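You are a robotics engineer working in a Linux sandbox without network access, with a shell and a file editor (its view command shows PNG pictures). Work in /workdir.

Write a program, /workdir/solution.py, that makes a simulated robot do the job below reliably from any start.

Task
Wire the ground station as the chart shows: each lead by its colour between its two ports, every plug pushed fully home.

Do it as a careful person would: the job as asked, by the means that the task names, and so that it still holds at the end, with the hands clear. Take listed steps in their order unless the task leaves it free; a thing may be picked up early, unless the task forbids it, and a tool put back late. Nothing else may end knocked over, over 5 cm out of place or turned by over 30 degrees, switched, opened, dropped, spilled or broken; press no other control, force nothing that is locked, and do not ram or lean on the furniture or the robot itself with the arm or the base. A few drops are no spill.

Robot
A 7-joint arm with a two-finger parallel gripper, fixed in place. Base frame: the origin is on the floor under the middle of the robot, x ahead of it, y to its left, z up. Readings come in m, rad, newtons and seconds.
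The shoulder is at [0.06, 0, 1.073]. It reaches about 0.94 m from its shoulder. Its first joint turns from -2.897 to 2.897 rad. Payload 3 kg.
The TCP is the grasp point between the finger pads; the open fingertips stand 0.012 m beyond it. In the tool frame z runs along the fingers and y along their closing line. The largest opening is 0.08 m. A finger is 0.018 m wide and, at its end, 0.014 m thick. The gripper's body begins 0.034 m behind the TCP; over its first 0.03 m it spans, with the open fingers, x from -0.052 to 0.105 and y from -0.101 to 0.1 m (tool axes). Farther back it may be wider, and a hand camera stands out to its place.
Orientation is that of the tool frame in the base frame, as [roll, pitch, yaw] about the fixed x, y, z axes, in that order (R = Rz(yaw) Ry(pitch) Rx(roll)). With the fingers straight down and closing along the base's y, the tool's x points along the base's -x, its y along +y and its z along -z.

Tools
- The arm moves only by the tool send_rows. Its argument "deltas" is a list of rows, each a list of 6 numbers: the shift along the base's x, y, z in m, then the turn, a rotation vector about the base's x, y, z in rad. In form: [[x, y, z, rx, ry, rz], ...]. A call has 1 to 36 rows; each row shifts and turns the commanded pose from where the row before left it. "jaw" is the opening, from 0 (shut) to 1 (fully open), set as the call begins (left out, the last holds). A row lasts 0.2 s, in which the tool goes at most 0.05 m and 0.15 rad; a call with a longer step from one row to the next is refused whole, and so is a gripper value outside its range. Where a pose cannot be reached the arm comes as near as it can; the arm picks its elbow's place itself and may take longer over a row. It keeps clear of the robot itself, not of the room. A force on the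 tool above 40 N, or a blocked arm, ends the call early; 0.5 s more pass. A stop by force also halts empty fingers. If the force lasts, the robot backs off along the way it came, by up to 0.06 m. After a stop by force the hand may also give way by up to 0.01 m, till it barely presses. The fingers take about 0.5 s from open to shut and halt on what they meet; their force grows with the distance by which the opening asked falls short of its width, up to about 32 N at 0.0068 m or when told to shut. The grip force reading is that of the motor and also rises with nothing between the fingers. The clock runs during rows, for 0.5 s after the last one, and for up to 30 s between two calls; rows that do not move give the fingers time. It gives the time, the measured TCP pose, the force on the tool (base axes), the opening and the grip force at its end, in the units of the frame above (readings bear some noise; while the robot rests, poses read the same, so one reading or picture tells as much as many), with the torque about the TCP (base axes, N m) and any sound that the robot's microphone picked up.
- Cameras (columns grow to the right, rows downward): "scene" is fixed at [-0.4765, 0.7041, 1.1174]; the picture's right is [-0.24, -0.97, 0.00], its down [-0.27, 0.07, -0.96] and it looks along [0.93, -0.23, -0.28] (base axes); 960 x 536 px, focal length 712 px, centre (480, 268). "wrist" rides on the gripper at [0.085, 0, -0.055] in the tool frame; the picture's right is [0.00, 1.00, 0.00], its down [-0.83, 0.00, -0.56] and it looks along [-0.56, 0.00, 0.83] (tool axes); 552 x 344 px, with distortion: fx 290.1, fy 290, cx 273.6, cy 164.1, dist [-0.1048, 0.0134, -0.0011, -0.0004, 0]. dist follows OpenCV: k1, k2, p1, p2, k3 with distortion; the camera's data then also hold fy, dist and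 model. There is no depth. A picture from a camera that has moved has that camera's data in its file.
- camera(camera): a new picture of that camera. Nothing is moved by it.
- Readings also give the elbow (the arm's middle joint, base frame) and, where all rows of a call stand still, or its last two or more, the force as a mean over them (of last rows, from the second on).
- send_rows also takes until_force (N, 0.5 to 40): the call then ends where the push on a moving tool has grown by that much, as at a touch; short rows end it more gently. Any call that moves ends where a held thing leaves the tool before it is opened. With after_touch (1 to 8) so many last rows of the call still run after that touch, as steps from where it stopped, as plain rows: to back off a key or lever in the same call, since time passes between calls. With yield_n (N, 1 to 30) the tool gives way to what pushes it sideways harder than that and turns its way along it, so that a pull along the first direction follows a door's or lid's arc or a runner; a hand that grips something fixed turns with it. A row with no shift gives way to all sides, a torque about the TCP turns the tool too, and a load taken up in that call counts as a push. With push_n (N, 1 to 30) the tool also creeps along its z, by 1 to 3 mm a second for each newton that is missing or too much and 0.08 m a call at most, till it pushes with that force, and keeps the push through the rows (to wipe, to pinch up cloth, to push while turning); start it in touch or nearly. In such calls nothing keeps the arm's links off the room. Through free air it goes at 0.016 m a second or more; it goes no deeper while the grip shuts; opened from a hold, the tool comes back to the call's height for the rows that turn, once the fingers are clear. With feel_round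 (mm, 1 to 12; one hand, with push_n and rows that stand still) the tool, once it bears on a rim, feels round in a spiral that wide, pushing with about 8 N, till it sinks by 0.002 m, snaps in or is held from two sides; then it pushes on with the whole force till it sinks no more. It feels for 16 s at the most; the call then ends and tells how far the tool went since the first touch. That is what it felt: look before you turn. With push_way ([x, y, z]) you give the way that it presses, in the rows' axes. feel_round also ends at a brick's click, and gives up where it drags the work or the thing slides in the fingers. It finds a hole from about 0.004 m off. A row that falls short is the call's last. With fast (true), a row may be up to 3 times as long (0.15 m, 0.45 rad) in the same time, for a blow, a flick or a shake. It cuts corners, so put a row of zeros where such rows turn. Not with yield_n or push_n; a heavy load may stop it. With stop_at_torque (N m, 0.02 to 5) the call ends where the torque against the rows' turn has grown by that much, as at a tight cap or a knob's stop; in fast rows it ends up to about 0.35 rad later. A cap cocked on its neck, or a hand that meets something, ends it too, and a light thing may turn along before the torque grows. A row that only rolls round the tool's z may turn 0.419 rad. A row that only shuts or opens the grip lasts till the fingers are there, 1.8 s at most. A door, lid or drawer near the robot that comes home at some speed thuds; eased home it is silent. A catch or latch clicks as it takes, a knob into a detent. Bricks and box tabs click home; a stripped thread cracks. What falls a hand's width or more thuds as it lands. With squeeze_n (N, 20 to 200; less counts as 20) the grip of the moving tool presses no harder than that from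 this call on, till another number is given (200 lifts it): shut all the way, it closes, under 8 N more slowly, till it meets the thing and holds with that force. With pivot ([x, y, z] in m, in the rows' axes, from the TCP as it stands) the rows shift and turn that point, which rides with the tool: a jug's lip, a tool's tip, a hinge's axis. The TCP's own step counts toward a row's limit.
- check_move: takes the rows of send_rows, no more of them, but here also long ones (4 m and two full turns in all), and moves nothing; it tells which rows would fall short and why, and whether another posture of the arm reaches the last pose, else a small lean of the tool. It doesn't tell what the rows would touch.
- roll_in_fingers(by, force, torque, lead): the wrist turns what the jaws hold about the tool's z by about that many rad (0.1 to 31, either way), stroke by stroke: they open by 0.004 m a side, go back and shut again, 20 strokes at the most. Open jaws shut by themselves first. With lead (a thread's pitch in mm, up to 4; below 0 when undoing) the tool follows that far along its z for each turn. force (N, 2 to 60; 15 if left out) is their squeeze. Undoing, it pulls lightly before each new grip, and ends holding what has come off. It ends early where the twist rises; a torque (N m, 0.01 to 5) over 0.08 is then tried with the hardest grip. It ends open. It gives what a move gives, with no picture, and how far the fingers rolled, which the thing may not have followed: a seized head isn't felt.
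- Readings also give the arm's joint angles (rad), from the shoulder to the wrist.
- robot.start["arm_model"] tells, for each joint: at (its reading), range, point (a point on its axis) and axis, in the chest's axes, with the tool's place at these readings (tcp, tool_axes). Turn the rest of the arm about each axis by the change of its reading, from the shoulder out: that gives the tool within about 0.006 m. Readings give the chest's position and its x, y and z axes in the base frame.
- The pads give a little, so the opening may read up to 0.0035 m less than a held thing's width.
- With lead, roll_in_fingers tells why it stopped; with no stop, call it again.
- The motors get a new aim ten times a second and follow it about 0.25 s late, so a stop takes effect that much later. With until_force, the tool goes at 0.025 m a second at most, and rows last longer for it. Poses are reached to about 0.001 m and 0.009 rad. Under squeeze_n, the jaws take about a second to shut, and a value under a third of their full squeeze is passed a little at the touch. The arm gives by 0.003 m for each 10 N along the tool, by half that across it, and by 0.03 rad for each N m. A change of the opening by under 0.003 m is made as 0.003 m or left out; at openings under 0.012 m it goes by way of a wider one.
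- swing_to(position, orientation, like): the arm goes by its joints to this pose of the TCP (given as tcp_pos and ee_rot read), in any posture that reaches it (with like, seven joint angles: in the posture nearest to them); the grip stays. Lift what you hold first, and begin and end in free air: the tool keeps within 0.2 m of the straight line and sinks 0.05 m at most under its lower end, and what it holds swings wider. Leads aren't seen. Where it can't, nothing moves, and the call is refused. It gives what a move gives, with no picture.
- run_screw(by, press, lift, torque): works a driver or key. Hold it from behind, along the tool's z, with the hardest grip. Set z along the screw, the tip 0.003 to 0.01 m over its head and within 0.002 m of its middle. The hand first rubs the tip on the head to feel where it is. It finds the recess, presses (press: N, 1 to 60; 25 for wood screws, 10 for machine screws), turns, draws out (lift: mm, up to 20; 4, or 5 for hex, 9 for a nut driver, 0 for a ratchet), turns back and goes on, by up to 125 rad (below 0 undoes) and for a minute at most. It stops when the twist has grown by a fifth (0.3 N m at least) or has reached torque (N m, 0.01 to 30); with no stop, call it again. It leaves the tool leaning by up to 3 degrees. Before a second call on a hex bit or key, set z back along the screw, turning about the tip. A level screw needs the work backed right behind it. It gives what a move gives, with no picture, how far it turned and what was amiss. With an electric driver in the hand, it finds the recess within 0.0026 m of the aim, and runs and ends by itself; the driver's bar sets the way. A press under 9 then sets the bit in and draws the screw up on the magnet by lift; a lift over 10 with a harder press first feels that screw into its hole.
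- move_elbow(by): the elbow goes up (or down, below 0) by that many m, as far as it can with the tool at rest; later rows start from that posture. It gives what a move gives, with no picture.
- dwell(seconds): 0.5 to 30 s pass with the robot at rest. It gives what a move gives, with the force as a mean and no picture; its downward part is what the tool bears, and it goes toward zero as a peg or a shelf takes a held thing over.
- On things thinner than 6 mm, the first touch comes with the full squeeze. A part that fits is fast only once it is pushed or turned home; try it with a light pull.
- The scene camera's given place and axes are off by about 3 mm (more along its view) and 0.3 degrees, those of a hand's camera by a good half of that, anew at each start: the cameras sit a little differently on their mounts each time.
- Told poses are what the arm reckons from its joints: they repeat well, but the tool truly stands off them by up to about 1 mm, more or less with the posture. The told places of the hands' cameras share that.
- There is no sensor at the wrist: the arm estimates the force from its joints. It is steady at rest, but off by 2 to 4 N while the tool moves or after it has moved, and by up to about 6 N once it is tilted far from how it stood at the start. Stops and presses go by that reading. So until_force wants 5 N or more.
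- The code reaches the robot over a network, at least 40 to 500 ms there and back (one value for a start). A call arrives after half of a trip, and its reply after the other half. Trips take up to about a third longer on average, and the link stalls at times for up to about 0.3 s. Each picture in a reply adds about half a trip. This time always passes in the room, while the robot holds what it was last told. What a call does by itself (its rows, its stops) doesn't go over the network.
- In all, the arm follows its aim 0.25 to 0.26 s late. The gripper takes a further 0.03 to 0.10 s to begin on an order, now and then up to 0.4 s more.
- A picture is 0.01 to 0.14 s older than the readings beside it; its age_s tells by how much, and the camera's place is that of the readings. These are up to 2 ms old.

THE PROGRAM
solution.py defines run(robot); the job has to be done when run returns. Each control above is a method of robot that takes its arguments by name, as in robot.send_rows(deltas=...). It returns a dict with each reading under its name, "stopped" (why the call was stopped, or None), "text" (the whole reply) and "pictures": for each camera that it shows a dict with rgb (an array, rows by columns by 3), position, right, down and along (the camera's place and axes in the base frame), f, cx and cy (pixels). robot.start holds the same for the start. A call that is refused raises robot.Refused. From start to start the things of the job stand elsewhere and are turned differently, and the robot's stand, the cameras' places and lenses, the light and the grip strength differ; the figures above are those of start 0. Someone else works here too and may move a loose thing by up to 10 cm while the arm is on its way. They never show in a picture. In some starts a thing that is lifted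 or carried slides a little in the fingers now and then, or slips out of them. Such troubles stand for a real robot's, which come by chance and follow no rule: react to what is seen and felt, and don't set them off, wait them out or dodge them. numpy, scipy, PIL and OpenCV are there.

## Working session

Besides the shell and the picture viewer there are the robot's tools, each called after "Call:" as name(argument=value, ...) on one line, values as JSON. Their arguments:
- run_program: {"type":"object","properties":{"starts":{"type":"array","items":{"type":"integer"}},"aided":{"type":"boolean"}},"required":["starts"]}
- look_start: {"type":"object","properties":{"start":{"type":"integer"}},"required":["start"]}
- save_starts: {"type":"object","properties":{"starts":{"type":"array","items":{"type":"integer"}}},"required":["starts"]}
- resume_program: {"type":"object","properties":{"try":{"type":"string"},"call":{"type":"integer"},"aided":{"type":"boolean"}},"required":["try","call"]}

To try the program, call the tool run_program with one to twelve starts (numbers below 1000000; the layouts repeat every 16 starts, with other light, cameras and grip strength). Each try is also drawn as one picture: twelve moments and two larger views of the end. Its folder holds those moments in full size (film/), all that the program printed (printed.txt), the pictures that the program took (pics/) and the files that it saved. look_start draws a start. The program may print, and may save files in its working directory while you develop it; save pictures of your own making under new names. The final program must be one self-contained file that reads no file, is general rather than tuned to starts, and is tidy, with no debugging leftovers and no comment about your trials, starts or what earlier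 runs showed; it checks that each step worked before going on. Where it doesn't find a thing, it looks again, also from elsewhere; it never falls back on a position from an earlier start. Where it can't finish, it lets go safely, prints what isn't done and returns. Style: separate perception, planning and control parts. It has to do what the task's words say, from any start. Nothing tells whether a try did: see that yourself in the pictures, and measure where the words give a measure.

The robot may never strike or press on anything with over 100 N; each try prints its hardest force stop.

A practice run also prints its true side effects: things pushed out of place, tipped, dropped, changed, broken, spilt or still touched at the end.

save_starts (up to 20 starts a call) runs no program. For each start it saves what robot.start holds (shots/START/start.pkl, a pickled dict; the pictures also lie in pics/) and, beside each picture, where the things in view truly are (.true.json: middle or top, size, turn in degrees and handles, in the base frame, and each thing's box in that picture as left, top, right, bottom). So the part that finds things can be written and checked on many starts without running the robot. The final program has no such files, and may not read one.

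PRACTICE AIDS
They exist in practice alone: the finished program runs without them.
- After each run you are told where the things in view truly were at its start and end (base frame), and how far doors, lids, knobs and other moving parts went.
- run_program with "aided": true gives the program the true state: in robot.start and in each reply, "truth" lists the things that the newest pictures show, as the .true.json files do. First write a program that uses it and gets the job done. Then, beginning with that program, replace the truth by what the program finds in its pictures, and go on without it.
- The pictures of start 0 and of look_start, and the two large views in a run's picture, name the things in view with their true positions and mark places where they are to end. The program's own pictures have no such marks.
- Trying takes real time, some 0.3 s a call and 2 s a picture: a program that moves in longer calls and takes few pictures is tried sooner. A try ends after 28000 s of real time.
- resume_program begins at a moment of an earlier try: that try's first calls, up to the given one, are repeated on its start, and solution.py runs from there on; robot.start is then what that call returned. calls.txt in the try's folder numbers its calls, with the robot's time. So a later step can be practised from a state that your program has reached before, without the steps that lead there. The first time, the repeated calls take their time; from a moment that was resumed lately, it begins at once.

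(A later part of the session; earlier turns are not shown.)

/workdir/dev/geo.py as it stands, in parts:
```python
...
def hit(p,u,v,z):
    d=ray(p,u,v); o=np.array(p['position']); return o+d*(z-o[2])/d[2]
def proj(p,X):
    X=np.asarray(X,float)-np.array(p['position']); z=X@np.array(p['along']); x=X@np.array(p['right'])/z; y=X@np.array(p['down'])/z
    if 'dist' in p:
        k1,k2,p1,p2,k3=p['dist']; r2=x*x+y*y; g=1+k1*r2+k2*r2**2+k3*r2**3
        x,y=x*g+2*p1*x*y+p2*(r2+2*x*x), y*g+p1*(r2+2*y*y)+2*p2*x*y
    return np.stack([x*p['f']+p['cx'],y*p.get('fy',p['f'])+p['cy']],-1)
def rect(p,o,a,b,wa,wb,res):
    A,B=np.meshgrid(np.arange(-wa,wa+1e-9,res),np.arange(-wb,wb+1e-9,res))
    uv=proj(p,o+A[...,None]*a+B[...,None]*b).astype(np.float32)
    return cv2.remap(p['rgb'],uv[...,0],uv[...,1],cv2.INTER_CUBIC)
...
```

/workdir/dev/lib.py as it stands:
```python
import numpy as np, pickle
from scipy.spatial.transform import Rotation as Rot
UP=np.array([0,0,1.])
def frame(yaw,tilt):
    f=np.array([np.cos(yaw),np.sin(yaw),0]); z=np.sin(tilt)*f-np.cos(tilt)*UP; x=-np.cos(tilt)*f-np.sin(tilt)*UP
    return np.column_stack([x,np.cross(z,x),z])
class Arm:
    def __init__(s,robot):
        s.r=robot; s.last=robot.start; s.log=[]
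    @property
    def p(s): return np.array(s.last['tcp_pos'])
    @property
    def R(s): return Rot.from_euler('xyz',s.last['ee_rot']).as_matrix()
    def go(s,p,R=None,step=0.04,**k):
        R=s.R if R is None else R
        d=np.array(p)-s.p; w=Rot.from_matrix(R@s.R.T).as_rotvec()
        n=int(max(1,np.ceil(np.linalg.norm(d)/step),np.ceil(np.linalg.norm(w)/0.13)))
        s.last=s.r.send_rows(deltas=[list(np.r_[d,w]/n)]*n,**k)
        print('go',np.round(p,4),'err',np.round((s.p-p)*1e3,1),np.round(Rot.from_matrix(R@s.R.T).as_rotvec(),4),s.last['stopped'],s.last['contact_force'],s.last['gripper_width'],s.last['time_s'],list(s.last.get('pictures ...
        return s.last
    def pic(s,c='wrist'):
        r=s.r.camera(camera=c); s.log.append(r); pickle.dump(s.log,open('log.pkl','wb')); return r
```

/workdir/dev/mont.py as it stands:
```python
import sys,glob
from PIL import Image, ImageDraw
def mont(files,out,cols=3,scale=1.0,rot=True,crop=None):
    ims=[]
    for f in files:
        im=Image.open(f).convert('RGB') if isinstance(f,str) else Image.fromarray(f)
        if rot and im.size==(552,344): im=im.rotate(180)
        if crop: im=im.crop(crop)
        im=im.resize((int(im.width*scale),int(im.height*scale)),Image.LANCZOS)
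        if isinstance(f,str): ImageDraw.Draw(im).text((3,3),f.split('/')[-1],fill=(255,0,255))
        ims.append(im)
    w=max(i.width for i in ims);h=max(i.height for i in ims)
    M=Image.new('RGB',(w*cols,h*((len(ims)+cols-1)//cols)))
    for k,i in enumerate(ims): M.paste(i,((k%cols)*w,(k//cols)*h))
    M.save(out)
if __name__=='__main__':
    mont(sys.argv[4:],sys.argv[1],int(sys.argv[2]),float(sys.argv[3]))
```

View /tmp/a.png

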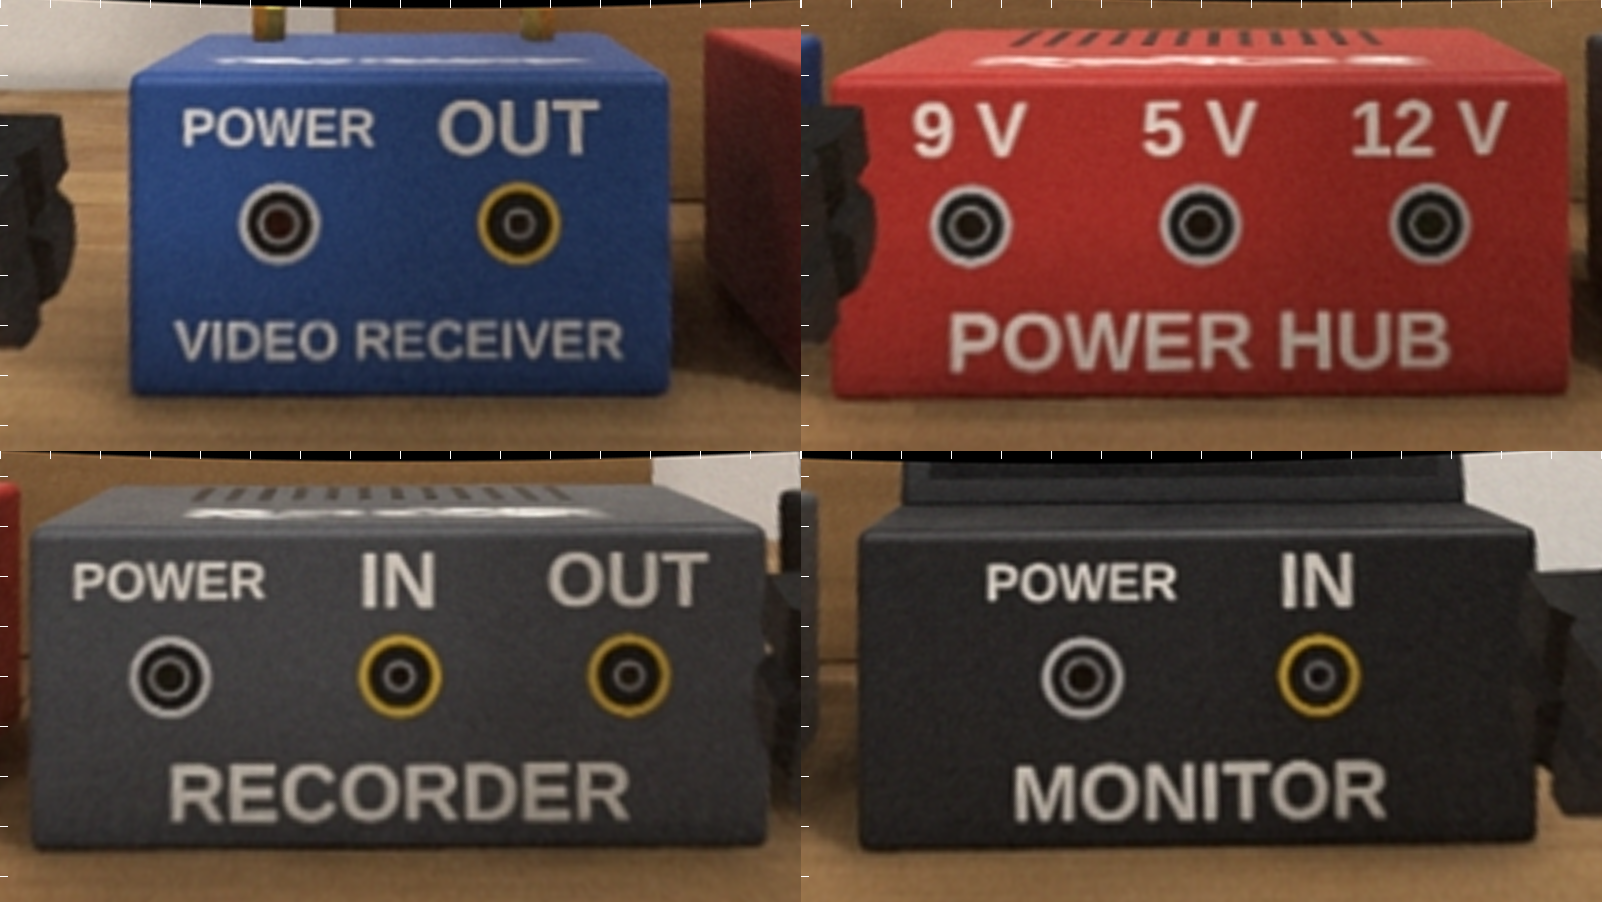

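```bash
cd /workdir; cat dev/lib.py > solution.py; cat >> solution.py <<'E'
P=np.array([[0.311,0.7982,0.774],[0.345,0.7641,0.774],[0.4072,0.702,0.774],[0.44,0.6695,0.774],[0.4719,0.6361,0.774],[0.5319,0.5774,0.774],[0.564,0.5448,0.774],[0.5964,0.5118,0.774],[0.6661,0.4405,0.774],[0.6987,0.4062,0.774]])
def h(y): return np.array([np.cos(y),np.sin(y),0])
def run(robot):
    a=Arm(robot)
    yaw=np.radians(44.5); f=h(yaw); l=np.cross(UP,f); T=0.25
    c=np.array([0.412,0.568,0.7465]); py=np.radians(29); d=h(py)
    a.go(c+0.05*UP+0.12*d,frame(py,-0.3)) if False else None
    a.go(c+0.12*UP,frame(py,0)); a.go(c+0.09*UP+0.06*d,frame(py,-0.2)); a.pic()
    a.go(c+0.09*UP,frame(py+1.4,0.0)); a.go(c+0.05*UP,frame(py+1.4,0.3)); a.pic()
    a.go(c+0.09*UP,frame(py+1.4,0.0))
    g=c+0.0*d+0.0085*UP
    a.go(g+0.05*UP,frame(py,T),jaw=0.3); a.pic()
    a.go(g,frame(py,T)); a.pic()
    r=robot.send_rows(deltas=[[0]*6],jaw=0); a.last=r; print(r['text']); a.pic()
    off=a.R.T@(c-a.p); print(off)
    a.go(g+0.05*UP,frame(py,T)); r=a.pic(); print([t for t in r['truth'] if 'green' in t['name']] if isinstance(r['truth'],list) else r['truth'])
    R=frame(yaw,T)
    home=P[2]-0.024*f-R@off
    a.go(home-0.02*f+0.02*UP,R); a.go(home-0.005*f,R); a.go(home-0.005*f,R); a.pic(); a.pic('scene')
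    for k in range(14):
        r=robot.send_rows(deltas=[list(0.0015*f)+[0,0,0]]+[[0]*6]*2); a.last=r
        F=np.array(r['contact_force']); e=a.p-home
        print(k,np.round([e@f*1e3,e@l*1e3,e[2]*1e3],1),np.round([F@f,F@l,F[2]],1),r['moment'],r['stopped'],[x for x in r['text'].split('\n') if 'ound' in x or 'click' in x], [k for k in r if k not in robot.start])
        if F@f<-30: break
    r=a.pic(); a.pic('scene'); print([t for t in r['truth'] if 'green plug' in t['name']])
    a.go(a.p-0.004*f,R)
    r=robot.send_rows(deltas=[[0]*6],jaw=0.3); a.last=r
    a.go(a.p+0.04*UP-0.02*f,R); r=a.pic(); a.pic('scene'); print([t for t in r['truth'] if 'green plug' in t['name']])
E
```

```text
(no output)
```

Call:
run_program(starts=[0], aided=true)

```text
start 0: the program ran to its end; ended at 37 s after 38 calls; force stops 0; side effects: none; picture: runs/004_start0/film.png
truly, at the start (base frame, m): red lead middle [0.127, 0.741, 0.743]; red plug middle [0.238, 0.794, 0.746], turned -78.0 degrees; red plug middle [0.25, 0.736, 0.746], turned -78.0 degrees; white lead middle [0.247, 0.607, 0.743]; white plug middle [0.339, 0.693, 0.746], turned -61.0 degrees; white plug middle [0.368, 0.64, 0.746], turned -61.0 degrees; green lead middle [0.322, 0.484, 0.743]; green plug middle [0.412, 0.568, 0.746], turned -61.0 degrees; green plug middle [0.441, 0.516, 0.746], turned -61.0 degrees; yellow lead middle [0.313, 0.341, 0.741]; yellow plug middle [0.37, 0.452, 0.746], turned -41.0 degrees; yellow plug middle [0.415, 0.413, 0.746], turned -41.0 degrees; blue lead middle [0.53, 0.271, 0.743]; blue plug middle [0.614, 0.362, 0.746], turned -57.0 degrees; blue plug middle [0.646, 0.311, 0.746], turned -57.0 degrees
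truly, at the end (base frame, m): red lead middle [0.127, 0.741, 0.743]; red plug middle [0.238, 0.794, 0.746], turned -78.0 degrees; red plug middle [0.25, 0.736, 0.746], turned -78.0 degrees; white lead middle [0.247, 0.607, 0.743]; white plug middle [0.339, 0.693, 0.746], turned -61.0 degrees; white plug middle [0.368, 0.64, 0.746], turned -60.0 degrees; green lead middle [0.313, 0.553, 0.744]; green plug middle [0.39, 0.684, 0.747], turned -44.0 degrees; green plug middle [0.442, 0.517, 0.746], turned -73.0 degrees; yellow lead middle [0.313, 0.341, 0.741]; yellow plug middle [0.37, 0.452, 0.746], turned -41.0 degrees; yellow plug middle [0.415, 0.413, 0.746], turned -41.0 degrees; blue lead middle [0.53, 0.271, 0.743]; blue plug middle [0.614, 0.362, 0.746], turned -57.0 degrees; blue plug middle [0.646, 0.311, 0.746], turned -57.0 degrees; wiring chart middle [0.647, 0.799, 0.963], turned -44.0 degrees
1  0.802 ] err [ 0.9  0.5 -0.1] [-0.0017  0.0067 -0.004 ] None [-0.1, -0.2, 0.1] 0.0122 18.5 []
go [0.3864 0.6815 0.782 ] err [-0.   0.3  1.6] [ 0.0017 -0.0039  0.0047] None [0.6, -1.0, -1.7] 0.0122 19.3 []
go [0.3864 0.6815 0.782 ] err [-0.  -0.1 -1.5] [ 0.0046 -0.0039 -0.0038] None [0.3, 0.0, -1.8] 0.0122 20.1 []
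0 [-3.7 -0.4 -1.4] [ 0.1 -0.1 -1.8] [0.1, -0.05, 0.05] None [] ['mean force', "joints allow a turn about the tool's z of"]
1 [-2.9  0.2 -1.5] [ 0.2  0.2 -0.8] [0.07, -0.07, 0.01] None [] ['mean force', "joints allow a turn about the tool's z of"]
2 [-0.4 -0.3 -1.2] [-0.2  0.6 -1. ] [-0.01, 0.0, -0.03] None [] ['mean force', "joints allow a turn about the tool's z of"]
3 [ 0.4  0.2 -1.2] [-0.9  0.1 -0.7] [0.01, -0.1, -0.05] None [] ['mean force', "joints allow a turn about the tool's z of"]
4 [ 1.1  0.  -1.1] [-5.4  0.2  0. ] [-0.03, -0.13, -0.07] None [] ['mean force', "joints allow a turn about the tool's z of"]
5 [ 1.1  0.  -1.1] [-10.3  -0.7   0.8] [0.07, -0.17, 0.0] None [] ['mean force', "joints allow a turn about the tool's z of"]
6 [ 1.1  0.1 -1.1] [-16.   -3.5   2.7] [0.05, -0.15, -0.05] None [] ['mean force', "joints allow a turn about the tool's z of"]
7 [ 1.2  0.2 -1. ] [-20.2  -3.7   3.7] [0.03, -0.15, -0.06] None [] ['mean force', "joints allow a turn about the tool's z of"]
8 [ 1.2  0.2 -1. ] [-24.4  -4.    4.7] [0.0, -0.14, -0.07] None [] ['mean force', "joints allow a turn about the tool's z of"]
9 [ 1.2  0.2 -0.9] [-28.7  -4.4   5.6] [-0.02, -0.14, -0.08] None [] ['mean force', "joints allow a turn about the tool's z of"]
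10 [ 1.3  0.3 -0.9] [-36.5  -6.2   7.2] [-0.05, -0.13, -0.12] None [] ['mean force', "joints allow a turn about the tool's z of"]
[{'name': 'green plug', 'centre': [0.391, 0.686, 0.773], 'size': [0.013, 0.013, 0.048], 'yaw': -46.0, 'tilt': 89, 'foot_top_z': [0.767, 0.78]}, {'name': 'green plug', 'centre': [0.442, 0.516, 0.746], 'size': [0.013, 0.013, 0.048], 'yaw': -70.0, 'tilt': 90, 'foot_top_z': [0.74, 0.753]}]
go [0.3878 0.6834 0.7811] err [ 2.7  2.6 -0.5] [-0.0053  0.0046 -0.0001] None [-13.1, -16.9, 4.3] 0.0122 34.1 []
go [0.376  0.6723 0.82  ] err [5.2 3.9 0.1] [-0.0095  0.0075 -0.0003] None [0.2, -0.1, -1.7] 0.0241 36.7 []
[{'name': 'green plug', 'centre': [0.39, 0.684, 0.747], 'size': [0.013, 0.013, 0.048], 'yaw': -44.0, 'tilt': 90, 'foot_top_z': [0.74, 0.753]}, {'name': 'green plug', 'centre': [0.442, 0.517, 0.746], 'size': [0.013, 0.013, 0.048], 'yaw': -73.0, 'tilt': 90, 'foot_top_z': [0.74, 0.753]}]
```

```bash
cd /workdir; head -c 2300 runs/004_start0/printed.txt; python3 - <<'E'
import sys,glob; sys.path.insert(0,'dev')
from mont import mont
f=sorted(glob.glob('runs/004_start0/pics/*wrist.png'))[1:]
mont(f[:9],'/tmp/a.png',3,1.1)
E
```

```text
go [0.412  0.568  0.8665] err [-0.2 -0.2  0.3] [ 0.0068 -0.0008 -0.0005] None [0.4, -1.4, 0.7] 0.0799 3.4 []
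go [0.4645 0.5971 0.8365] err [ 0.8 -0.5  0.5] [-0.0033  0.0028  0.0059] None [1.5, -1.2, -0.2] 0.0799 5.1 []
go [0.412  0.568  0.8365] err [-0.4  0.  -0.1] [ 0.0034 -0.0005 -0.0034] None [0.1, -0.7, 1.0] 0.0799 8.7 []
go [0.412  0.568  0.7965] err [-0.1  0.4 -0.1] [-0.003   0.0026 -0.0054] None [1.0, -1.8, -1.3] 0.0799 10.0 []
go [0.412  0.568  0.8365] err [0.2 0.2 0.4] [-0.003  -0.0006  0.0056] None [-0.6, 0.0, -1.0] 0.0799 11.3 []
go [0.412 0.568 0.805] err [0.6 0.2 0.4] [-0.0035 -0.0008  0.0027] None [2.0, -0.6, -0.7] 0.0238 14.1 []
go [0.412 0.568 0.755] err [-0.1  0.3 -0.3] [ 0.0014 -0.0038 -0.0066] None [-0.7, -0.2, -0.5] 0.0238 15.1 []
time_s: 16.2
tcp_pos: [0.4119, 0.5679, 0.7545]
ee_rot: [3.141, 0.244, -2.63]
contact_force: [-0.9, -0.5, -0.6]
mean force: [-0.68, -0.44, -0.58]
moment: [0.18, -0.1, 0.02]
gripper_width: 0.0122
grasp_force: 31.8
joint angles: [0.942, 0.796, 0.061, 1.829, -0.487, 0.333, 0.915]
elbow: [0.2232, 0.232, 1.2351]
joints allow a turn about the tool's z of: [2.094, -4.887]
chest position: [0.0001, -0.0002, 1.0729]
chest axes: [[1.0, 0.0, 0.0], [0.0, 1.0, 0.0], [0.0, 0.0, 1.0]]
[1.80056822e-03 3.36196386e-05 7.79594919e-03]
go [0.412 0.568 0.805] err [-0.8 -0.6  0.1] [0.0003 0.0002 0.0017] None [-2.0, -0.8, -2.8] 0.0122 17.3 []
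[{'name': 'green lead', 'centre': [0.324, 0.484, 0.757], 'corners': [[0.274, 0.427, 0.742], [0.422, 0.505, 0.747], [0.393, 0.558, 0.798], [0.248, 0.469, 0.746]], 'top_z': 0.798}, {'name': 'green plug', 'centre': [0.412, 0.568, 0.798], 'size': [0.013, 0.013, 0.048], 'yaw': -61.0, 'tilt': 90, 'foot_top_z': [0.791, 0.804]}, {'name': 'green plug', 'centre': [0.441, 0.516, 0.746], 'size': [0.013, 0.013, 0.048], 'yaw': -61.0, 'tilt': 90, 'foot_top_z': [0.74, 0.753]}]
go [0.3757 0.671  0.802 ] err [ 0.9  0.5 -0.1] [-0.0017  0.0067 -0.004 ] None [-0.1, -0.2, 0.1] 0.0122 18.5 []
go [0.3864 0.6815 0.782 ] err [-0.   0.3  1.6] [ 0.0017 -0.0039  0.0047] None [0.6, -1.0, -1.7] 0.0122 19.3 []
go [0.3864 0.6815 0.782 ] err [-0.  -0.1 -1.5] [ 0.0046 -0.0039 -0.0038] None [0.3, 0.0, -1.8] 0.0122 20.1 []
0 [-3.7 -0.4 -1.4] [ 0.1 -0.1 -1.8] [0.1, -0.05, 0.05] None [] ['mean force', "joints allow a turn about the tool's
```

View /tmp/a.png

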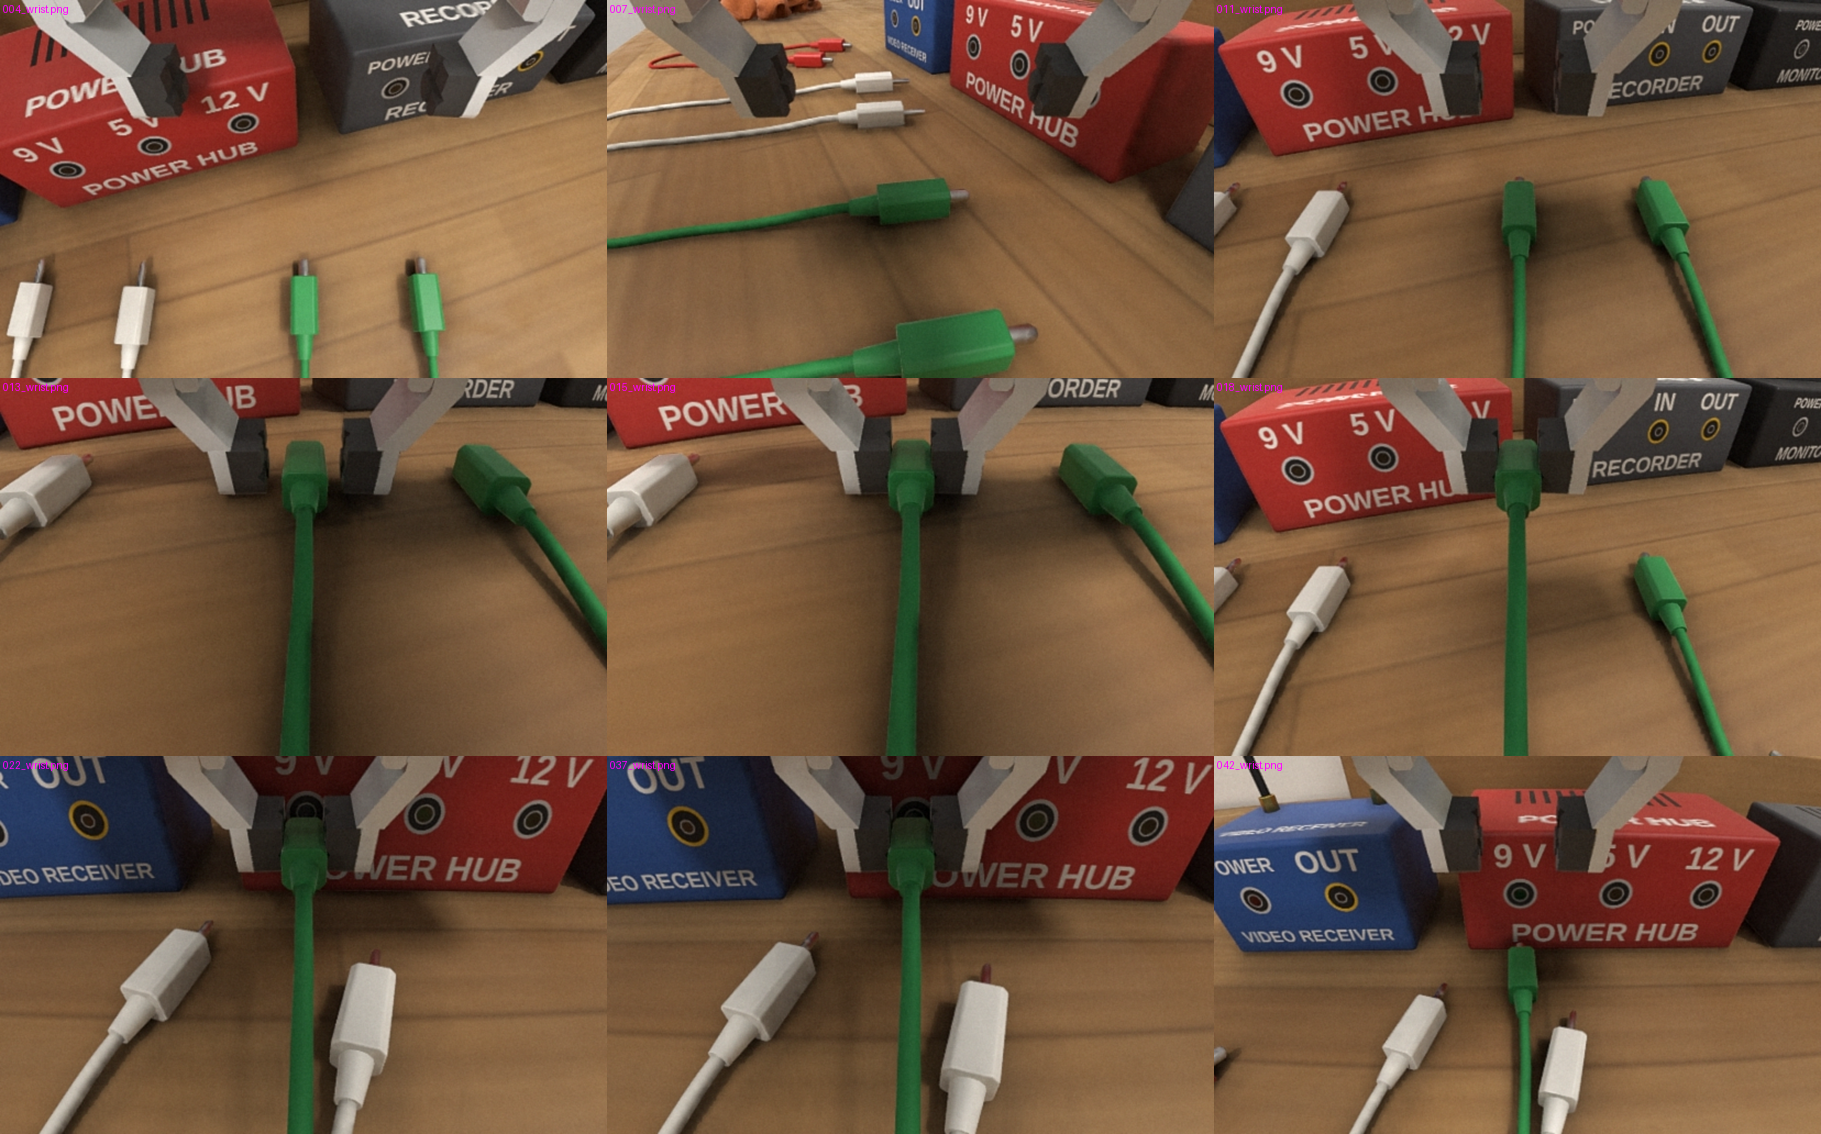

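```bash
cd /workdir; sed -n 14,22p runs/004_start0/calls.txt; cat dev/lib.py > solution.py; cat >> solution.py <<'E'
def h(y): return np.array([np.cos(y),np.sin(y),0])
def run(robot):
    a=Arm(robot)
    yaw=np.radians(44.5); f=h(yaw); l=np.cross(UP,f); T=0.25
    home=np.array([0.3864,0.6815,0.782])+0.005*f
    def show(r):
        a.last=r
        F=np.array(r['contact_force']); e=a.p-home
        print(np.round([e@f*1e3,e@l*1e3,e[2]*1e3],1),np.round([F@f,F@l,F[2]],1),r['moment'],r['stopped'],r['time_s'],r['gripper_width'],{k:v for k,v in r.items() if k not in robot.start and 'joints' not in k})
    show(robot.send_rows(deltas=[list(0.005*f)+[0,0,0]]*2,until_force=6))
    r=robot.send_rows(deltas=[[0]*6]*3,push_n=20,feel_round=4,push_way=list(f)); show(r); print(r['text'])
    r=a.pic(); print([t for t in r['truth'] if 'green plug' in t['name']][0])
    for k in range(5):
        show(robot.send_rows(deltas=[list(0.0015*f)+[0,0,0]]+[[0]*6]*2))
        if np.array(a.last['contact_force'])@f<-30: break
    r=a.pic(); a.pic('scene'); print([t for t in r['truth'] if 'green plug' in t['name']][0])
    for k in range(9):
        show(robot.send_rows(deltas=[list(-0.0015*f)+[0,0,0]]+[[0]*6]*2))
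        if np.array(a.last['contact_force'])@f>3: break
    show(robot.send_rows(deltas=[[0]*6],jaw=0.3))
    a.go(a.p+0.04*UP-0.02*f); r=a.pic(); a.pic('scene'); print([t for t in r['truth'] if 'green plug' in t['name']][0])
E
```

```text
14 17.3 s send_rows
15 17.3 s camera
16 18.5 s send_rows
17 19.3 s send_rows
18 20.1 s send_rows
19 20.1 s camera
20 20.3 s camera
21 21.5 s send_rows
22 22.6 s send_rows
```

Call:
resume_program(try="004_start0", call=18, aided=true)

```text
start 0: the program ran to its end; ended at 44 s after 21 calls; force stops 0; side effects: none; picture: runs/005_start0/film.png
truly, at the start (base frame, m): red lead middle [0.127, 0.741, 0.743]; red plug middle [0.238, 0.794, 0.746], turned -78.0 degrees; red plug middle [0.25, 0.736, 0.746], turned -78.0 degrees; white lead middle [0.247, 0.607, 0.743]; white plug middle [0.339, 0.693, 0.746], turned -61.0 degrees; white plug middle [0.368, 0.64, 0.746], turned -61.0 degrees; green lead middle [0.322, 0.484, 0.743]; green plug middle [0.412, 0.568, 0.746], turned -61.0 degrees; green plug middle [0.441, 0.516, 0.746], turned -61.0 degrees; yellow lead middle [0.313, 0.341, 0.741]; yellow plug middle [0.37, 0.452, 0.746], turned -41.0 degrees; yellow plug middle [0.415, 0.413, 0.746], turned -41.0 degrees; blue lead middle [0.53, 0.271, 0.743]; blue plug middle [0.614, 0.362, 0.746], turned -57.0 degrees; blue plug middle [0.646, 0.311, 0.746], turned -57.0 degrees
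truly, at the end (base frame, m): red lead middle [0.127, 0.741, 0.743]; red plug middle [0.238, 0.794, 0.746], turned -78.0 degrees; red plug middle [0.25, 0.736, 0.746], turned -78.0 degrees; white lead middle [0.247, 0.607, 0.743]; white plug middle [0.339, 0.693, 0.746], turned -61.0 degrees; white plug middle [0.368, 0.64, 0.746], turned -61.0 degrees; green lead middle [0.317, 0.56, 0.751]; green plug middle [0.398, 0.692, 0.776], turned -45.0 degrees; green plug middle [0.442, 0.517, 0.746], turned -73.0 degrees; yellow lead middle [0.313, 0.341, 0.741]; yellow plug middle [0.37, 0.452, 0.746], turned -41.0 degrees; yellow plug middle [0.415, 0.413, 0.746], turned -41.0 degrees; blue lead middle [0.53, 0.271, 0.743]; blue plug middle [0.614, 0.362, 0.746], turned -57.0 degrees; blue plug middle [0.646, 0.311, 0.746], turned -57.0 degrees; wiring chart middle [0.647, 0.799, 0.963], turned -44.0 degrees
-7.97, -0.88]
moment: [0.27, -0.04, 0.06]
gripper_width: 0.0122
grasp_force: 32.0
joint angles: [0.958, 1.004, 0.213, 1.351, -0.426, 0.616, 0.604]
elbow: [0.224, 0.264, 1.1751]
joints allow a turn about the tool's z of: [2.094, -4.538]
the tool went since the first touch: [0.0069, 0.0064, 0.0038]
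chest position: [0.0001, -0.0002, 1.0729]
chest axes: [[1.0, 0.0, 0.0], [0.0, 1.0, 0.0], [0.0, 0.0, 1.0]]
heard: snap
stopped in row 3: it sank and bears again, or is held from two sides; the commanded pose is now the measured one
{'name': 'green plug', 'centre': [0.398, 0.692, 0.776], 'size': [0.013, 0.013, 0.048], 'yaw': -45.0, 'tilt': 89, 'foot_top_z': [0.769, 0.783]}
[10.2 -0.5  2.1] [-6.2 -1.5 -0.4] [0.24, -0.03, 0.05] None 28.4 0.0122 {'mean force': [-3.6, -5.5, -0.52]}
[10.2 -0.5  2.1] [-13.7  -3.2   1.3] [0.22, -0.05, 0.04] None 29.6 0.0122 {'mean force': [-7.68, -12.07, 1.55]}
[10.3 -0.6  2.1] [-18.4  -3.6   2.3] [0.23, -0.08, 0.03] None 30.7 0.0122 {'mean force': [-9.75, -15.33, 2.5]}
[10.3 -0.5  2.2] [-21.3  -5.    3.6] [0.23, -0.06, 0.02] None 31.9 0.0122 {'mean force': [-11.81, -18.37, 3.34]}
[10.3 -0.5  2.2] [-29.2  -6.6   5.2] [0.22, -0.08, -0.01] None 33.1 0.0122 {'mean force': [-16.27, -25.27, 5.22]}
{'name': 'green plug', 'centre': [0.398, 0.692, 0.776], 'size': [0.013, 0.013, 0.048], 'yaw': -45.0, 'tilt': 89, 'foot_top_z': [0.769, 0.784]}
[10.3 -0.5  2.2] [-26.1  -5.2   4.2] [0.24, -0.1, 0.01] None 34.4 0.0122 {'mean force': [-14.83, -21.89, 4.34]}
[10.3 -0.5  2.1] [-18.3  -3.5   2.4] [0.23, -0.08, 0.03] None 35.6 0.0122 {'mean force': [-10.62, -15.47, 2.46]}
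[10.3 -0.5  2.1] [-13.8  -3.2   1.3] [0.23, -0.06, 0.04] None 36.8 0.0122 {'mean force': [-7.65, -11.95, 1.31]}
[10.3 -0.4  2. ] [-9.5 -2.7  0.2] [0.24, -0.06, 0.05] None 37.9 0.0122 {'mean force': [-4.87, -8.74, 0.24]}
[10.2 -0.5  2. ] [-1.8 -1.1 -1.8] [0.27, -0.04, 0.07] None 39.1 0.0122 {'mean force': [-0.77, -1.97, -1.86]}
[10.2 -0.5  2. ] [ 2.6 -0.5 -2.8] [0.28, -0.06, 0.05] None 40.2 0.0122 {'mean force': [2.34, 1.82, -2.94]}
[10.  -0.6  2. ] [ 5.9  0.8 -3.6] [0.27, -0.01, 0.07] None 41.4 0.0122 {'mean force': [3.49, 4.74, -3.71]}
[10.1 -0.6  2.1] [-1.3 -1.  -1.6] [0.25, -0.02, 0.03] None 42.8 0.0241 {'mean force': [-0.22, -1.37, -1.59]}
go [0.3833 0.6777 0.8241] err [-1.7 -2.4 -0.2] [0.0015 0.0015 0.0005] None [0.5, -0.6, -1.9] 0.0241 43.8 []
{'name': 'green plug', 'centre': [0.398, 0.692, 0.776], 'size': [0.013, 0.013, 0.048], 'yaw': -45.0, 'tilt': 89, 'foot_top_z': [0.769, 0.783]}
```

```bash
cd /workdir; head -3 runs/005_start0/printed.txt; python3 - <<'E'
import sys,glob,pickle; sys.path.insert(0,'dev')
from geo import *
from PIL import Image
L=pickle.load(open('runs/004_start0/log.pkl','rb'))
W=[r['pictures']['wrist'] for r in L if 'wrist' in r['pictures']]
UP=np.array([0,0,1.]); py=np.radians(29); d=np.array([np.cos(py),np.sin(py),0]); l=np.cross(UP,d)
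c=np.array([0.412,0.568,0.7465-0.0024])
ims=[rect(W[0],c+0.004*UP,d,-l,0.04,0.015,0.0001),rect(W[1],c-0.004*l,d,-UP,0.04,0.015,0.0001),rect(W[0],np.array([0.368,0.64,0.7465-0.0024+0.002]),d,-l,0.04,0.015,0.0001)]
for im in ims:
    for g in range(0,801,50): im[:8,g]=255
    for g in range(0,301,50): im[g,:8]=255
A=np.vstack(ims)
L=pickle.load(open('runs/005_start0/log.pkl','rb'))
W2=[r['pictures']['wrist'] for r in L if 'wrist' in r['pictures']]
B=np.vstack([cv2.resize(w['rgb'][::-1,::-1][y:y+150,150:400],(752,451),interpolation=cv2.INTER_CUBIC) for w,y in ((W2[1],0),(W2[2],70))]+[np.zeros((1,752,3),np.uint8)])
cv2.imwrite('/tmp/a.png',np.hstack([A,B])[...,::-1])
E
```

```text
[ 0.9 -0.3 -1.8] [-0.8 -0.6 -2. ] [0.09, -0.01, -0.1] stopped in row 2: the force on the tool changed by as much as was asked; the commanded pose now lies on the row's line, as far along as the tool got 21.3 0.0122 {'stopped in row 2': "the force on the tool changed by as much as was asked; the commanded pose now lies on the row's line, as far along as the tool got"}
[10.2 -0.5  2.1] [-2.3 -1.1 -2.1] [0.27, -0.04, 0.06] stopped in row 3: it sank and bears again, or is held from two sides; the commanded pose is now the measured one 27.1 0.0122 {'mean force': [-6.1, -7.97, -0.88], 'the tool went since the first touch': [0.0069, 0.0064, 0.0038], 'heard': 'snap', 'stopped in row 3': 'it sank and bears again, or is held from two sides; the commanded pose is now the measured one'}
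time_s: 27.1
```

View /tmp/a.png

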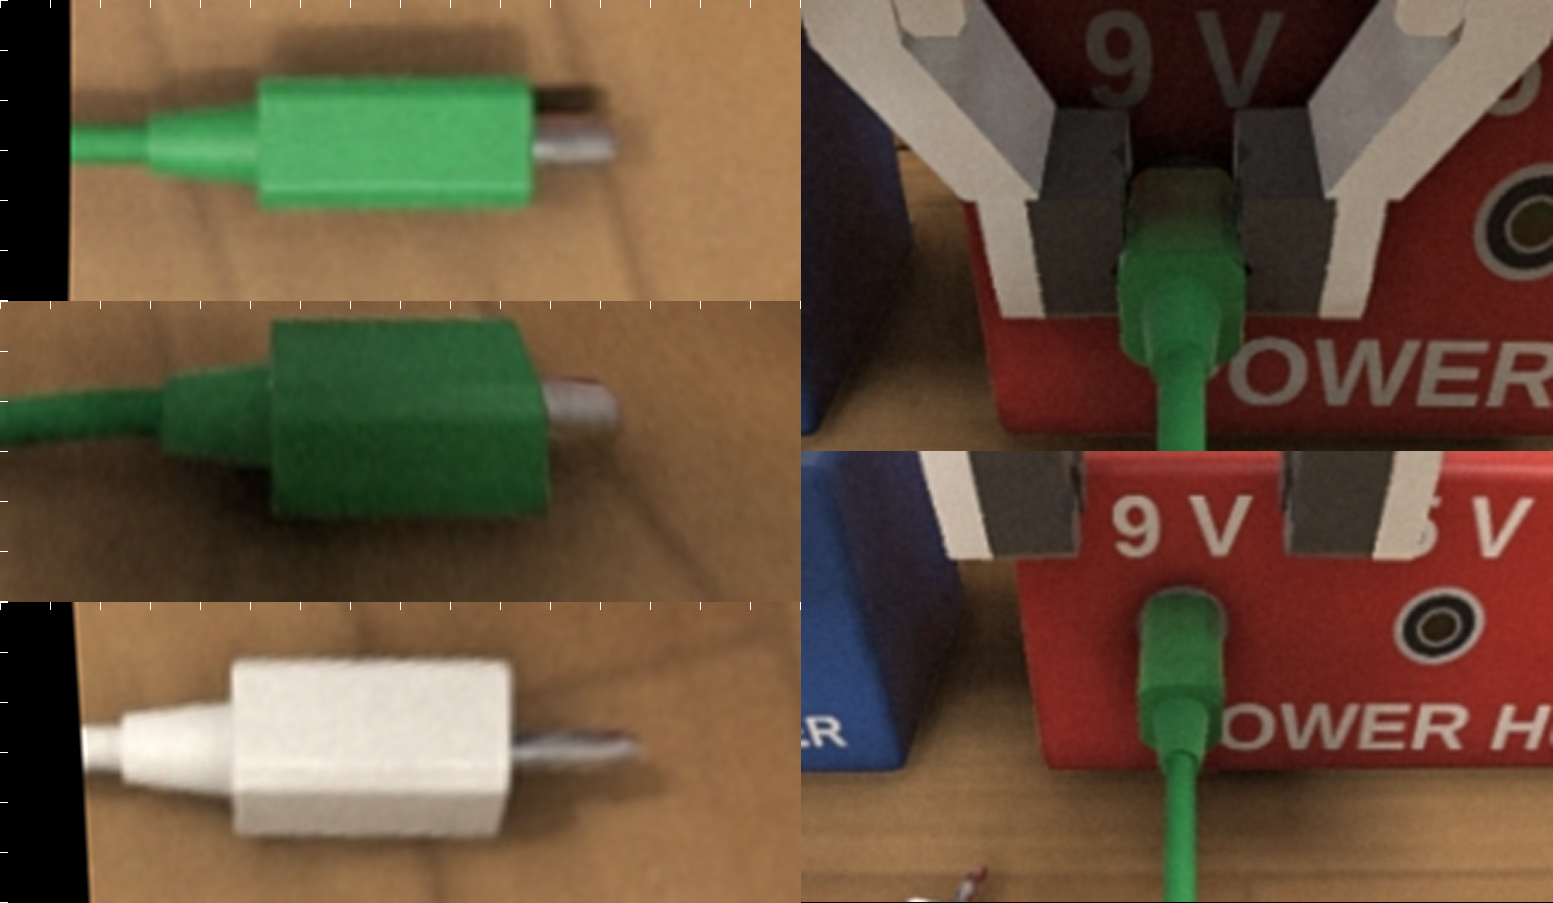

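```bash
cd /workdir; cat > dev/t2.py <<'E'
import sys; sys.path.insert(0,'dev')
from geo import *
from scipy.optimize import minimize
UP=np.array([0,0,1.])
S=[0.024,0.182,0.358,0.528]; Wd=[0.108,0.148,0.148,0.136]; D=[0.076,0.082,0.08,0.07]
def masks(rgb):
    c=cv2.GaussianBlur(rgb,(0,0),1).astype(np.float32)+4; r,g,b=c[...,0],c[...,1],c[...,2]
    blue=(b>1.5*r)&(b>1.15*g); red=(r>2.3*g)&(r>2.0*b)&(g<1.5*b)
    return blue,red
def hull(p,q,k):
    f=np.array([np.cos(q[2]),np.sin(q[2]),0]); r=np.cross(f,UP); o=np.array([q[0],q[1],0.742])
    V=[o+r*(S[k]+a*Wd[k]/2)+f*b*D[k]+UP*c*0.064 for a in(-1,1) for b in(0,1) for c in(0,1)]
    return cv2.convexHull((proj(p,V)*16).astype(np.int32))
out=[];ims=[]
for s in range(16):
    p=pickle.load(open(f'shots/{s}/start.pkl','rb'))['pictures']['scene']
    M=[cv2.morphologyEx(cv2.morphologyEx(m.astype(np.uint8),cv2.MORPH_CLOSE,np.ones((5,5))),cv2.MORPH_OPEN,np.ones((11,11))) for m in masks(p['rgb'])]
    C=[]
    for m in M:
        n,lab,st,ce=cv2.connectedComponentsWithStats(m)
        C.append([(hit(p,*ce[i],0.774),st[i,4],lab==i) for i in range(1,n)])
    best=None
    for a in C[0]:
        for b in C[1]:
            d=np.linalg.norm(a[0]-b[0])
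            if 0.11<d<0.21 and np.linalg.norm(a[0][:2])<1.2 and (best is None or a[1]*b[1]>best[0]): best=(a[1]*b[1],a,b,d)
    _,a,b,d=best; r=(b[0]-a[0])/d; f=np.cross(UP,r); o=(a[0]+b[0])/2-r*0.103-f*0.035
    def cost(q):
        im=np.zeros(M[0].shape,np.uint8); near=[0,1] if np.linalg.norm(a[0]-p['position'])>np.linalg.norm(b[0]-p['position']) else [3,2,1,0]
        if near==[0,1]: near=[0,1,2,3]
        for k in near: cv2.fillConvexPoly(im,hull(p,q,k),k+1,shift=4)
        return ((im==1)^a[2]).sum()+((im==2)^b[2]).sum()
    q0=np.array([o[0],o[1],np.arctan2(f[1],f[0])])
    q=minimize(cost,q0,method='Nelder-Mead',options=dict(initial_simplex=np.vstack([q0,q0+np.diag([.02,.02,.1])]),xatol=1e-3,fatol=5)).x
    f=np.array([np.cos(q[2]),np.sin(q[2]),0]); r=np.cross(f,UP); o=np.r_[q[:2],0.74]
    sh=np.array([0.06,0,0.74])
    T=json.load(open(f'shots/{s}/pics/000_scene.true.json'))['things']
    print(s,q0.round(3),q.round(3),round(np.degrees(q[2])),'shoulder s,d',np.round([(sh-o)@r,(o-sh)@f],2),'dist',[round(np.linalg.norm(o+r*k-sh),2) for k in(0,0.552)],' '.join(f"{t['name'][0]}{(t['centre']-o)@r*100:.0f},{(o-t['centre'])@f*100:.0f},{t['yaw']+90-np.degrees(q[2]):.0f}" for t in T if 'plug' in t['name']))
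    out.append(q)
np.save('dev/rough.npy',out)
E
python3 dev/t2.py
```

```text
0 [0.308 0.825 0.784] [0.316 0.776 1.247] 71 shoulder s,d [0.   0.82] dist [np.float64(0.82), np.float64(0.98)] r-8,1,-59 r-5,6,-59 w5,7,-42 w9,11,-42 g16,17,-42 g20,21,-42 y15,29,-22 y21,31,-22 b41,30,-38 b46,34,-38
1 [0.322 0.736 0.84 ] [0.317 0.746 0.75 ] 43 shoulder s,d [0.37 0.7 ] dist [np.float64(0.79), np.float64(0.72)] r1,9,-26 r6,11,-26 w16,9,-26 w21,12,-26 g26,8,-5 g32,9,-5 y36,13,16 y42,11,18 b52,12,-31 b56,15,-27
2 [0.167 0.737 0.941] [0.166 0.717 1.08 ] 62 shoulder s,d [0.24 0.68] dist [np.float64(0.73), np.float64(0.75)] r-4,11,-28 r2,14,-28 w9,7,-44 w14,12,-44 g19,17,3 g24,17,3 y29,17,-7 y35,17,-7 b49,23,-33 b54,26,-33
3 [0.425 0.684 0.918] [0.421 0.695 0.771] 44 shoulder s,d [0.25 0.74] dist [np.float64(0.78), np.float64(0.8)] r-6,6,-18 r-1,8,-18 w14,12,18 w19,11,15 g27,8,-5 g33,8,-10 y38,5,-25 y43,8,-24 b47,17,-16 b53,18,-16
Traceback (most recent call last):
  File "/workdir/dev/t2.py", line 27, in <module>
    _,a,b,d=best; r=(b[0]-a[0])/d; f=np.cross(UP,r); o=(a[0]+b[0])/2-r*0.103-f*0.035
    ^^^^^^^
TypeError: cannot unpack non-iterable NoneType object
```

```bash
cd /workdir; cat > dev/t2.py <<'E'
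import sys,time; sys.path.insert(0,'dev')
from geo import *
UP=np.array([0,0,1.])
S=[0.024,0.182,0.358,0.528]; Wd=[0.108,0.148,0.148,0.136]; D=[0.076,0.082,0.08,0.07]
def rough(p):
    c=cv2.medianBlur(p['rgb'],5).astype(np.float32)+4; r,g,b=c[...,0],c[...,1],c[...,2]
    blue=(b>1.5*r)&(b>1.15*g); red=(r>1.9*g)&(g<1.3*b); dark=(c.max(2)<1.35*c.min(2))&(g<130)
    cell=0.004; ax=np.arange(-1.2,1.2,cell); X,Y=np.meshgrid(ax,ax)
    m=np.dstack([cv2.morphologyEx(k.astype(np.uint8),cv2.MORPH_CLOSE,np.ones((9,9))) for k in(blue,red,dark)])
    foot=np.ones(X.shape+(3,),np.uint8)
    for z in (0.744,0.775,0.804):
        P=np.dstack([X,Y,X*0+z]); uv=proj(p,P).astype(np.float32); uv[(P-p['position'])@p['along']<0.05]=-1
        foot&=cv2.remap(m,uv[...,0],uv[...,1],cv2.INTER_NEAREST)
    foot=cv2.GaussianBlur(foot.astype(np.float32),(0,0),1.5)
    pts=[]
    for k,ch in enumerate((0,1,2,2)):
        for a in np.arange(-0.08,0.081,0.008):
            for b in np.arange(-0.012,0.1,0.008):
                ins=abs(a)<Wd[k]/2 and 0<b<D[k]
                if ins: pts.append((S[k]+a-S[1],b-0.04,ch,1))
                elif abs(a)<Wd[k]/2+0.012 and b<D[k]+0.012: pts.append((S[k]+a-S[1],b-0.04,ch,-0.7))
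    pts=np.array(pts); ch=pts[:,2].astype(int)
    heat=cv2.blur(foot[...,1],(19,19)); best=(-1,)
    for _ in range(3):
        j,i=np.unravel_index(heat.argmax(),heat.shape); heat[max(j-30,0):j+30,max(i-30,0):i+30]=0
        di,dj=[v.ravel() for v in np.meshgrid(np.arange(-8,9),np.arange(-8,9))]
        for yaw in np.radians(np.arange(-180,180,2)):
            cs,sn=np.cos(yaw),np.sin(yaw)
            x=np.rint((pts[:,0]*sn+pts[:,1]*cs)/cell).astype(int)+i; y=np.rint((-pts[:,0]*cs+pts[:,1]*sn)/cell).astype(int)+j
            sc=foot[np.clip(y+dj[:,None],0,599),np.clip(x+di[:,None],0,599),ch]@pts[:,3]/(pts[:,3]>0).sum()
            k=sc.argmax()
            if sc[k]>best[0]: best=(sc[k],ax[i]+di[k]*cell,ax[j]+dj[k]*cell,yaw)
    sc,x,y,yaw=best; f=np.array([np.cos(yaw),np.sin(yaw),0]); r=np.cross(f,UP)
    o=np.array([x,y,0.74])-r*S[1]-f*0.04
    return sc,np.r_[o[:2],yaw]
out=[]
for s in range(16):
    p=pickle.load(open(f'shots/{s}/start.pkl','rb'))['pictures']['scene']
    t=time.time(); sc,q=rough(p); t=time.time()-t
    f=np.array([np.cos(q[2]),np.sin(q[2]),0]); r=np.cross(f,UP); o=np.r_[q[:2],0.74]
    sh=np.array([0.06,0,0.74])
    T=json.load(open(f'shots/{s}/pics/000_scene.true.json'))['things']
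    print(s,f'{sc:.2f} {t:.1f}s',q[:2].round(3),round(np.degrees(q[2])),'sh',np.round([(sh-o)@r,(o-sh)@f],2),'dist',np.round([np.linalg.norm(o+r*k-sh) for k in(0,0.552)],2),' '.join(f"{t['name'][0]}{(t['centre']-o)@r*100:.0f},{(o-t['centre'])@f*100:.0f},{t['yaw']+90-np.degrees(q[2]):.0f}" for t in T if 'plug' in t['name']))
    out.append(q)
np.save('dev/rough.npy',out)
E
python3 dev/t2.py
```

```text
0 0.72 1.2s [0.309 0.79 ] 46 sh [0.37 0.74] dist [0.83 0.76] r-5,5,-34 r-1,8,-34 w9,5,-17 w15,7,-17 g23,9,-17 g28,11,-17 y28,20,3 y34,20,3 b52,10,-13 b57,11,-13
1 0.72 1.2s [0.305 0.73 ] 46 sh [0.33 0.7 ] dist [0.77 0.73] r0,7,-29 r5,10,-29 w15,8,-29 w20,11,-29 g25,7,-8 g31,8,-8 y35,13,13 y41,11,15 b51,13,-34 b55,16,-30
2 0.76 1.3s [0.169 0.735] 44 sh [0.45 0.59] dist [0.74 0.6 ] r1,13,-10 r7,14,-10 w12,6,-26 w18,8,-26 g24,12,21 g30,10,21 y34,8,11 y40,7,11 b55,8,-15 b61,9,-15
3 0.78 1.3s [0.417 0.695] 44 sh [0.25 0.74] dist [0.78 0.8 ] r-6,6,-18 r-0,8,-18 w14,12,18 w20,11,15 g27,7,-5 g33,8,-10 y38,5,-25 y43,7,-24 b48,16,-16 b54,18,-16
4 0.69 1.3s [0.161 0.718] 46 sh [0.43 0.59] dist [0.72 0.6 ] r-1,13,15 r4,11,15 w12,11,20 w17,10,14 g21,10,3 g27,10,-1 y34,7,8 y40,7,8 b46,15,9 b52,14,9
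5 0.38 1.3s [0.301 0.722] 46 sh [0.33 0.69] dist [0.76 0.72] r1,4,-3 r7,5,-3 w16,11,-35 w21,15,-35 g23,8,13 g29,8,7 y34,5,-21 y39,8,-16 b50,15,28 b56,12,28
6 0.67 1.2s [0.233 0.79 ] 46 sh [0.42 0.69] dist [0.81 0.7 ] r2,5,-26 r7,7,-26 w15,7,16 w20,3,19 g27,8,-35 g33,11,-28 y33,19,22 y39,17,25 b46,6,-40 b51,9,46
7 0.74 1.3s [0.273 0.699] 44 sh [0.36 0.64] dist [0.73 0.67] r3,10,-18 r9,12,-18 w13,10,15 w19,8,15 g28,4,-3 g34,4,-3 y39,11,34 y43,8,32 b54,5,-11 b59,9,-11
8 0.77 1.3s [0.68  0.194] 0 sh [0.19 0.62] dist [0.65 0.72] r1,12,-19 r6,14,-19 w12,5,6 w18,4,6 g26,12,-6 g32,12,-6 y40,14,7 y45,13,13 b53,13,-24 b58,16,-27
9 0.68 1.2s [0.237 0.714] 46 sh [0.37 0.64] dist [0.74 0.66] r2,13,19 r7,12,15 w11,4,5 w17,4,-1 g26,7,-7 g31,8,-7 y26,19,-4 y32,19,-5 b47,18,-4 b53,18,-4
10 0.78 1.2s [0.301 0.782] 46 sh [0.37 0.73] dist [0.82 0.75] r-9,2,-23 r-3,5,-23 w13,7,27 w18,5,26 g27,6,-14 g32,8,-19 y39,8,-16 y45,10,-16 b51,11,-22 b57,13,-22
11 0.73 1.2s [0.309 0.795] 44 sh [0.4  0.73] dist [0.83 0.75] r1,15,-3 r7,15,-3 w22,8,1 w28,8,1 g25,9,1 g31,9,0 y33,16,8 y39,15,8 b37,4,8 b43,3,8
12 0.75 1.3s [0.245 0.79 ] 46 sh [0.42 0.7 ] dist [0.81 0.71] r-1,9,16 r5,7,16 w14,12,15 w19,11,15 g26,7,16 g32,6,16 y35,15,3 y41,15,3 b50,17,13 b56,16,13
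13 0.74 1.2s [0.349 0.759] 44 sh [0.35 0.74] dist [0.81 0.76] r-8,3,-10 r-2,4,-10 w10,5,-9 w16,6,-9 g23,9,-1 g29,9,-1 y39,9,14 y45,7,14 b53,10,-6 b59,11,-6
14 0.77 1.2s [0.293 0.646] 46 sh [0.28 0.63] dist [0.69 0.68] r-4,10,18 r2,8,21 w10,8,-28 w15,11,-23 g22,14,30 g28,11,30 y34,11,38 y39,7,37 b48,9,-32 b54,12,-32
15 0.53 1.3s [0.193 0.69 ] 46 sh [0.38 0.59] dist [0.7  0.61] r-4,9,-32 r2,12,-32 w16,6,-7 w22,7,-7 g26,13,10 g31,13,8 y34,6,-30 y39,9,-30 b45,6,-9 b51,7,-9
```

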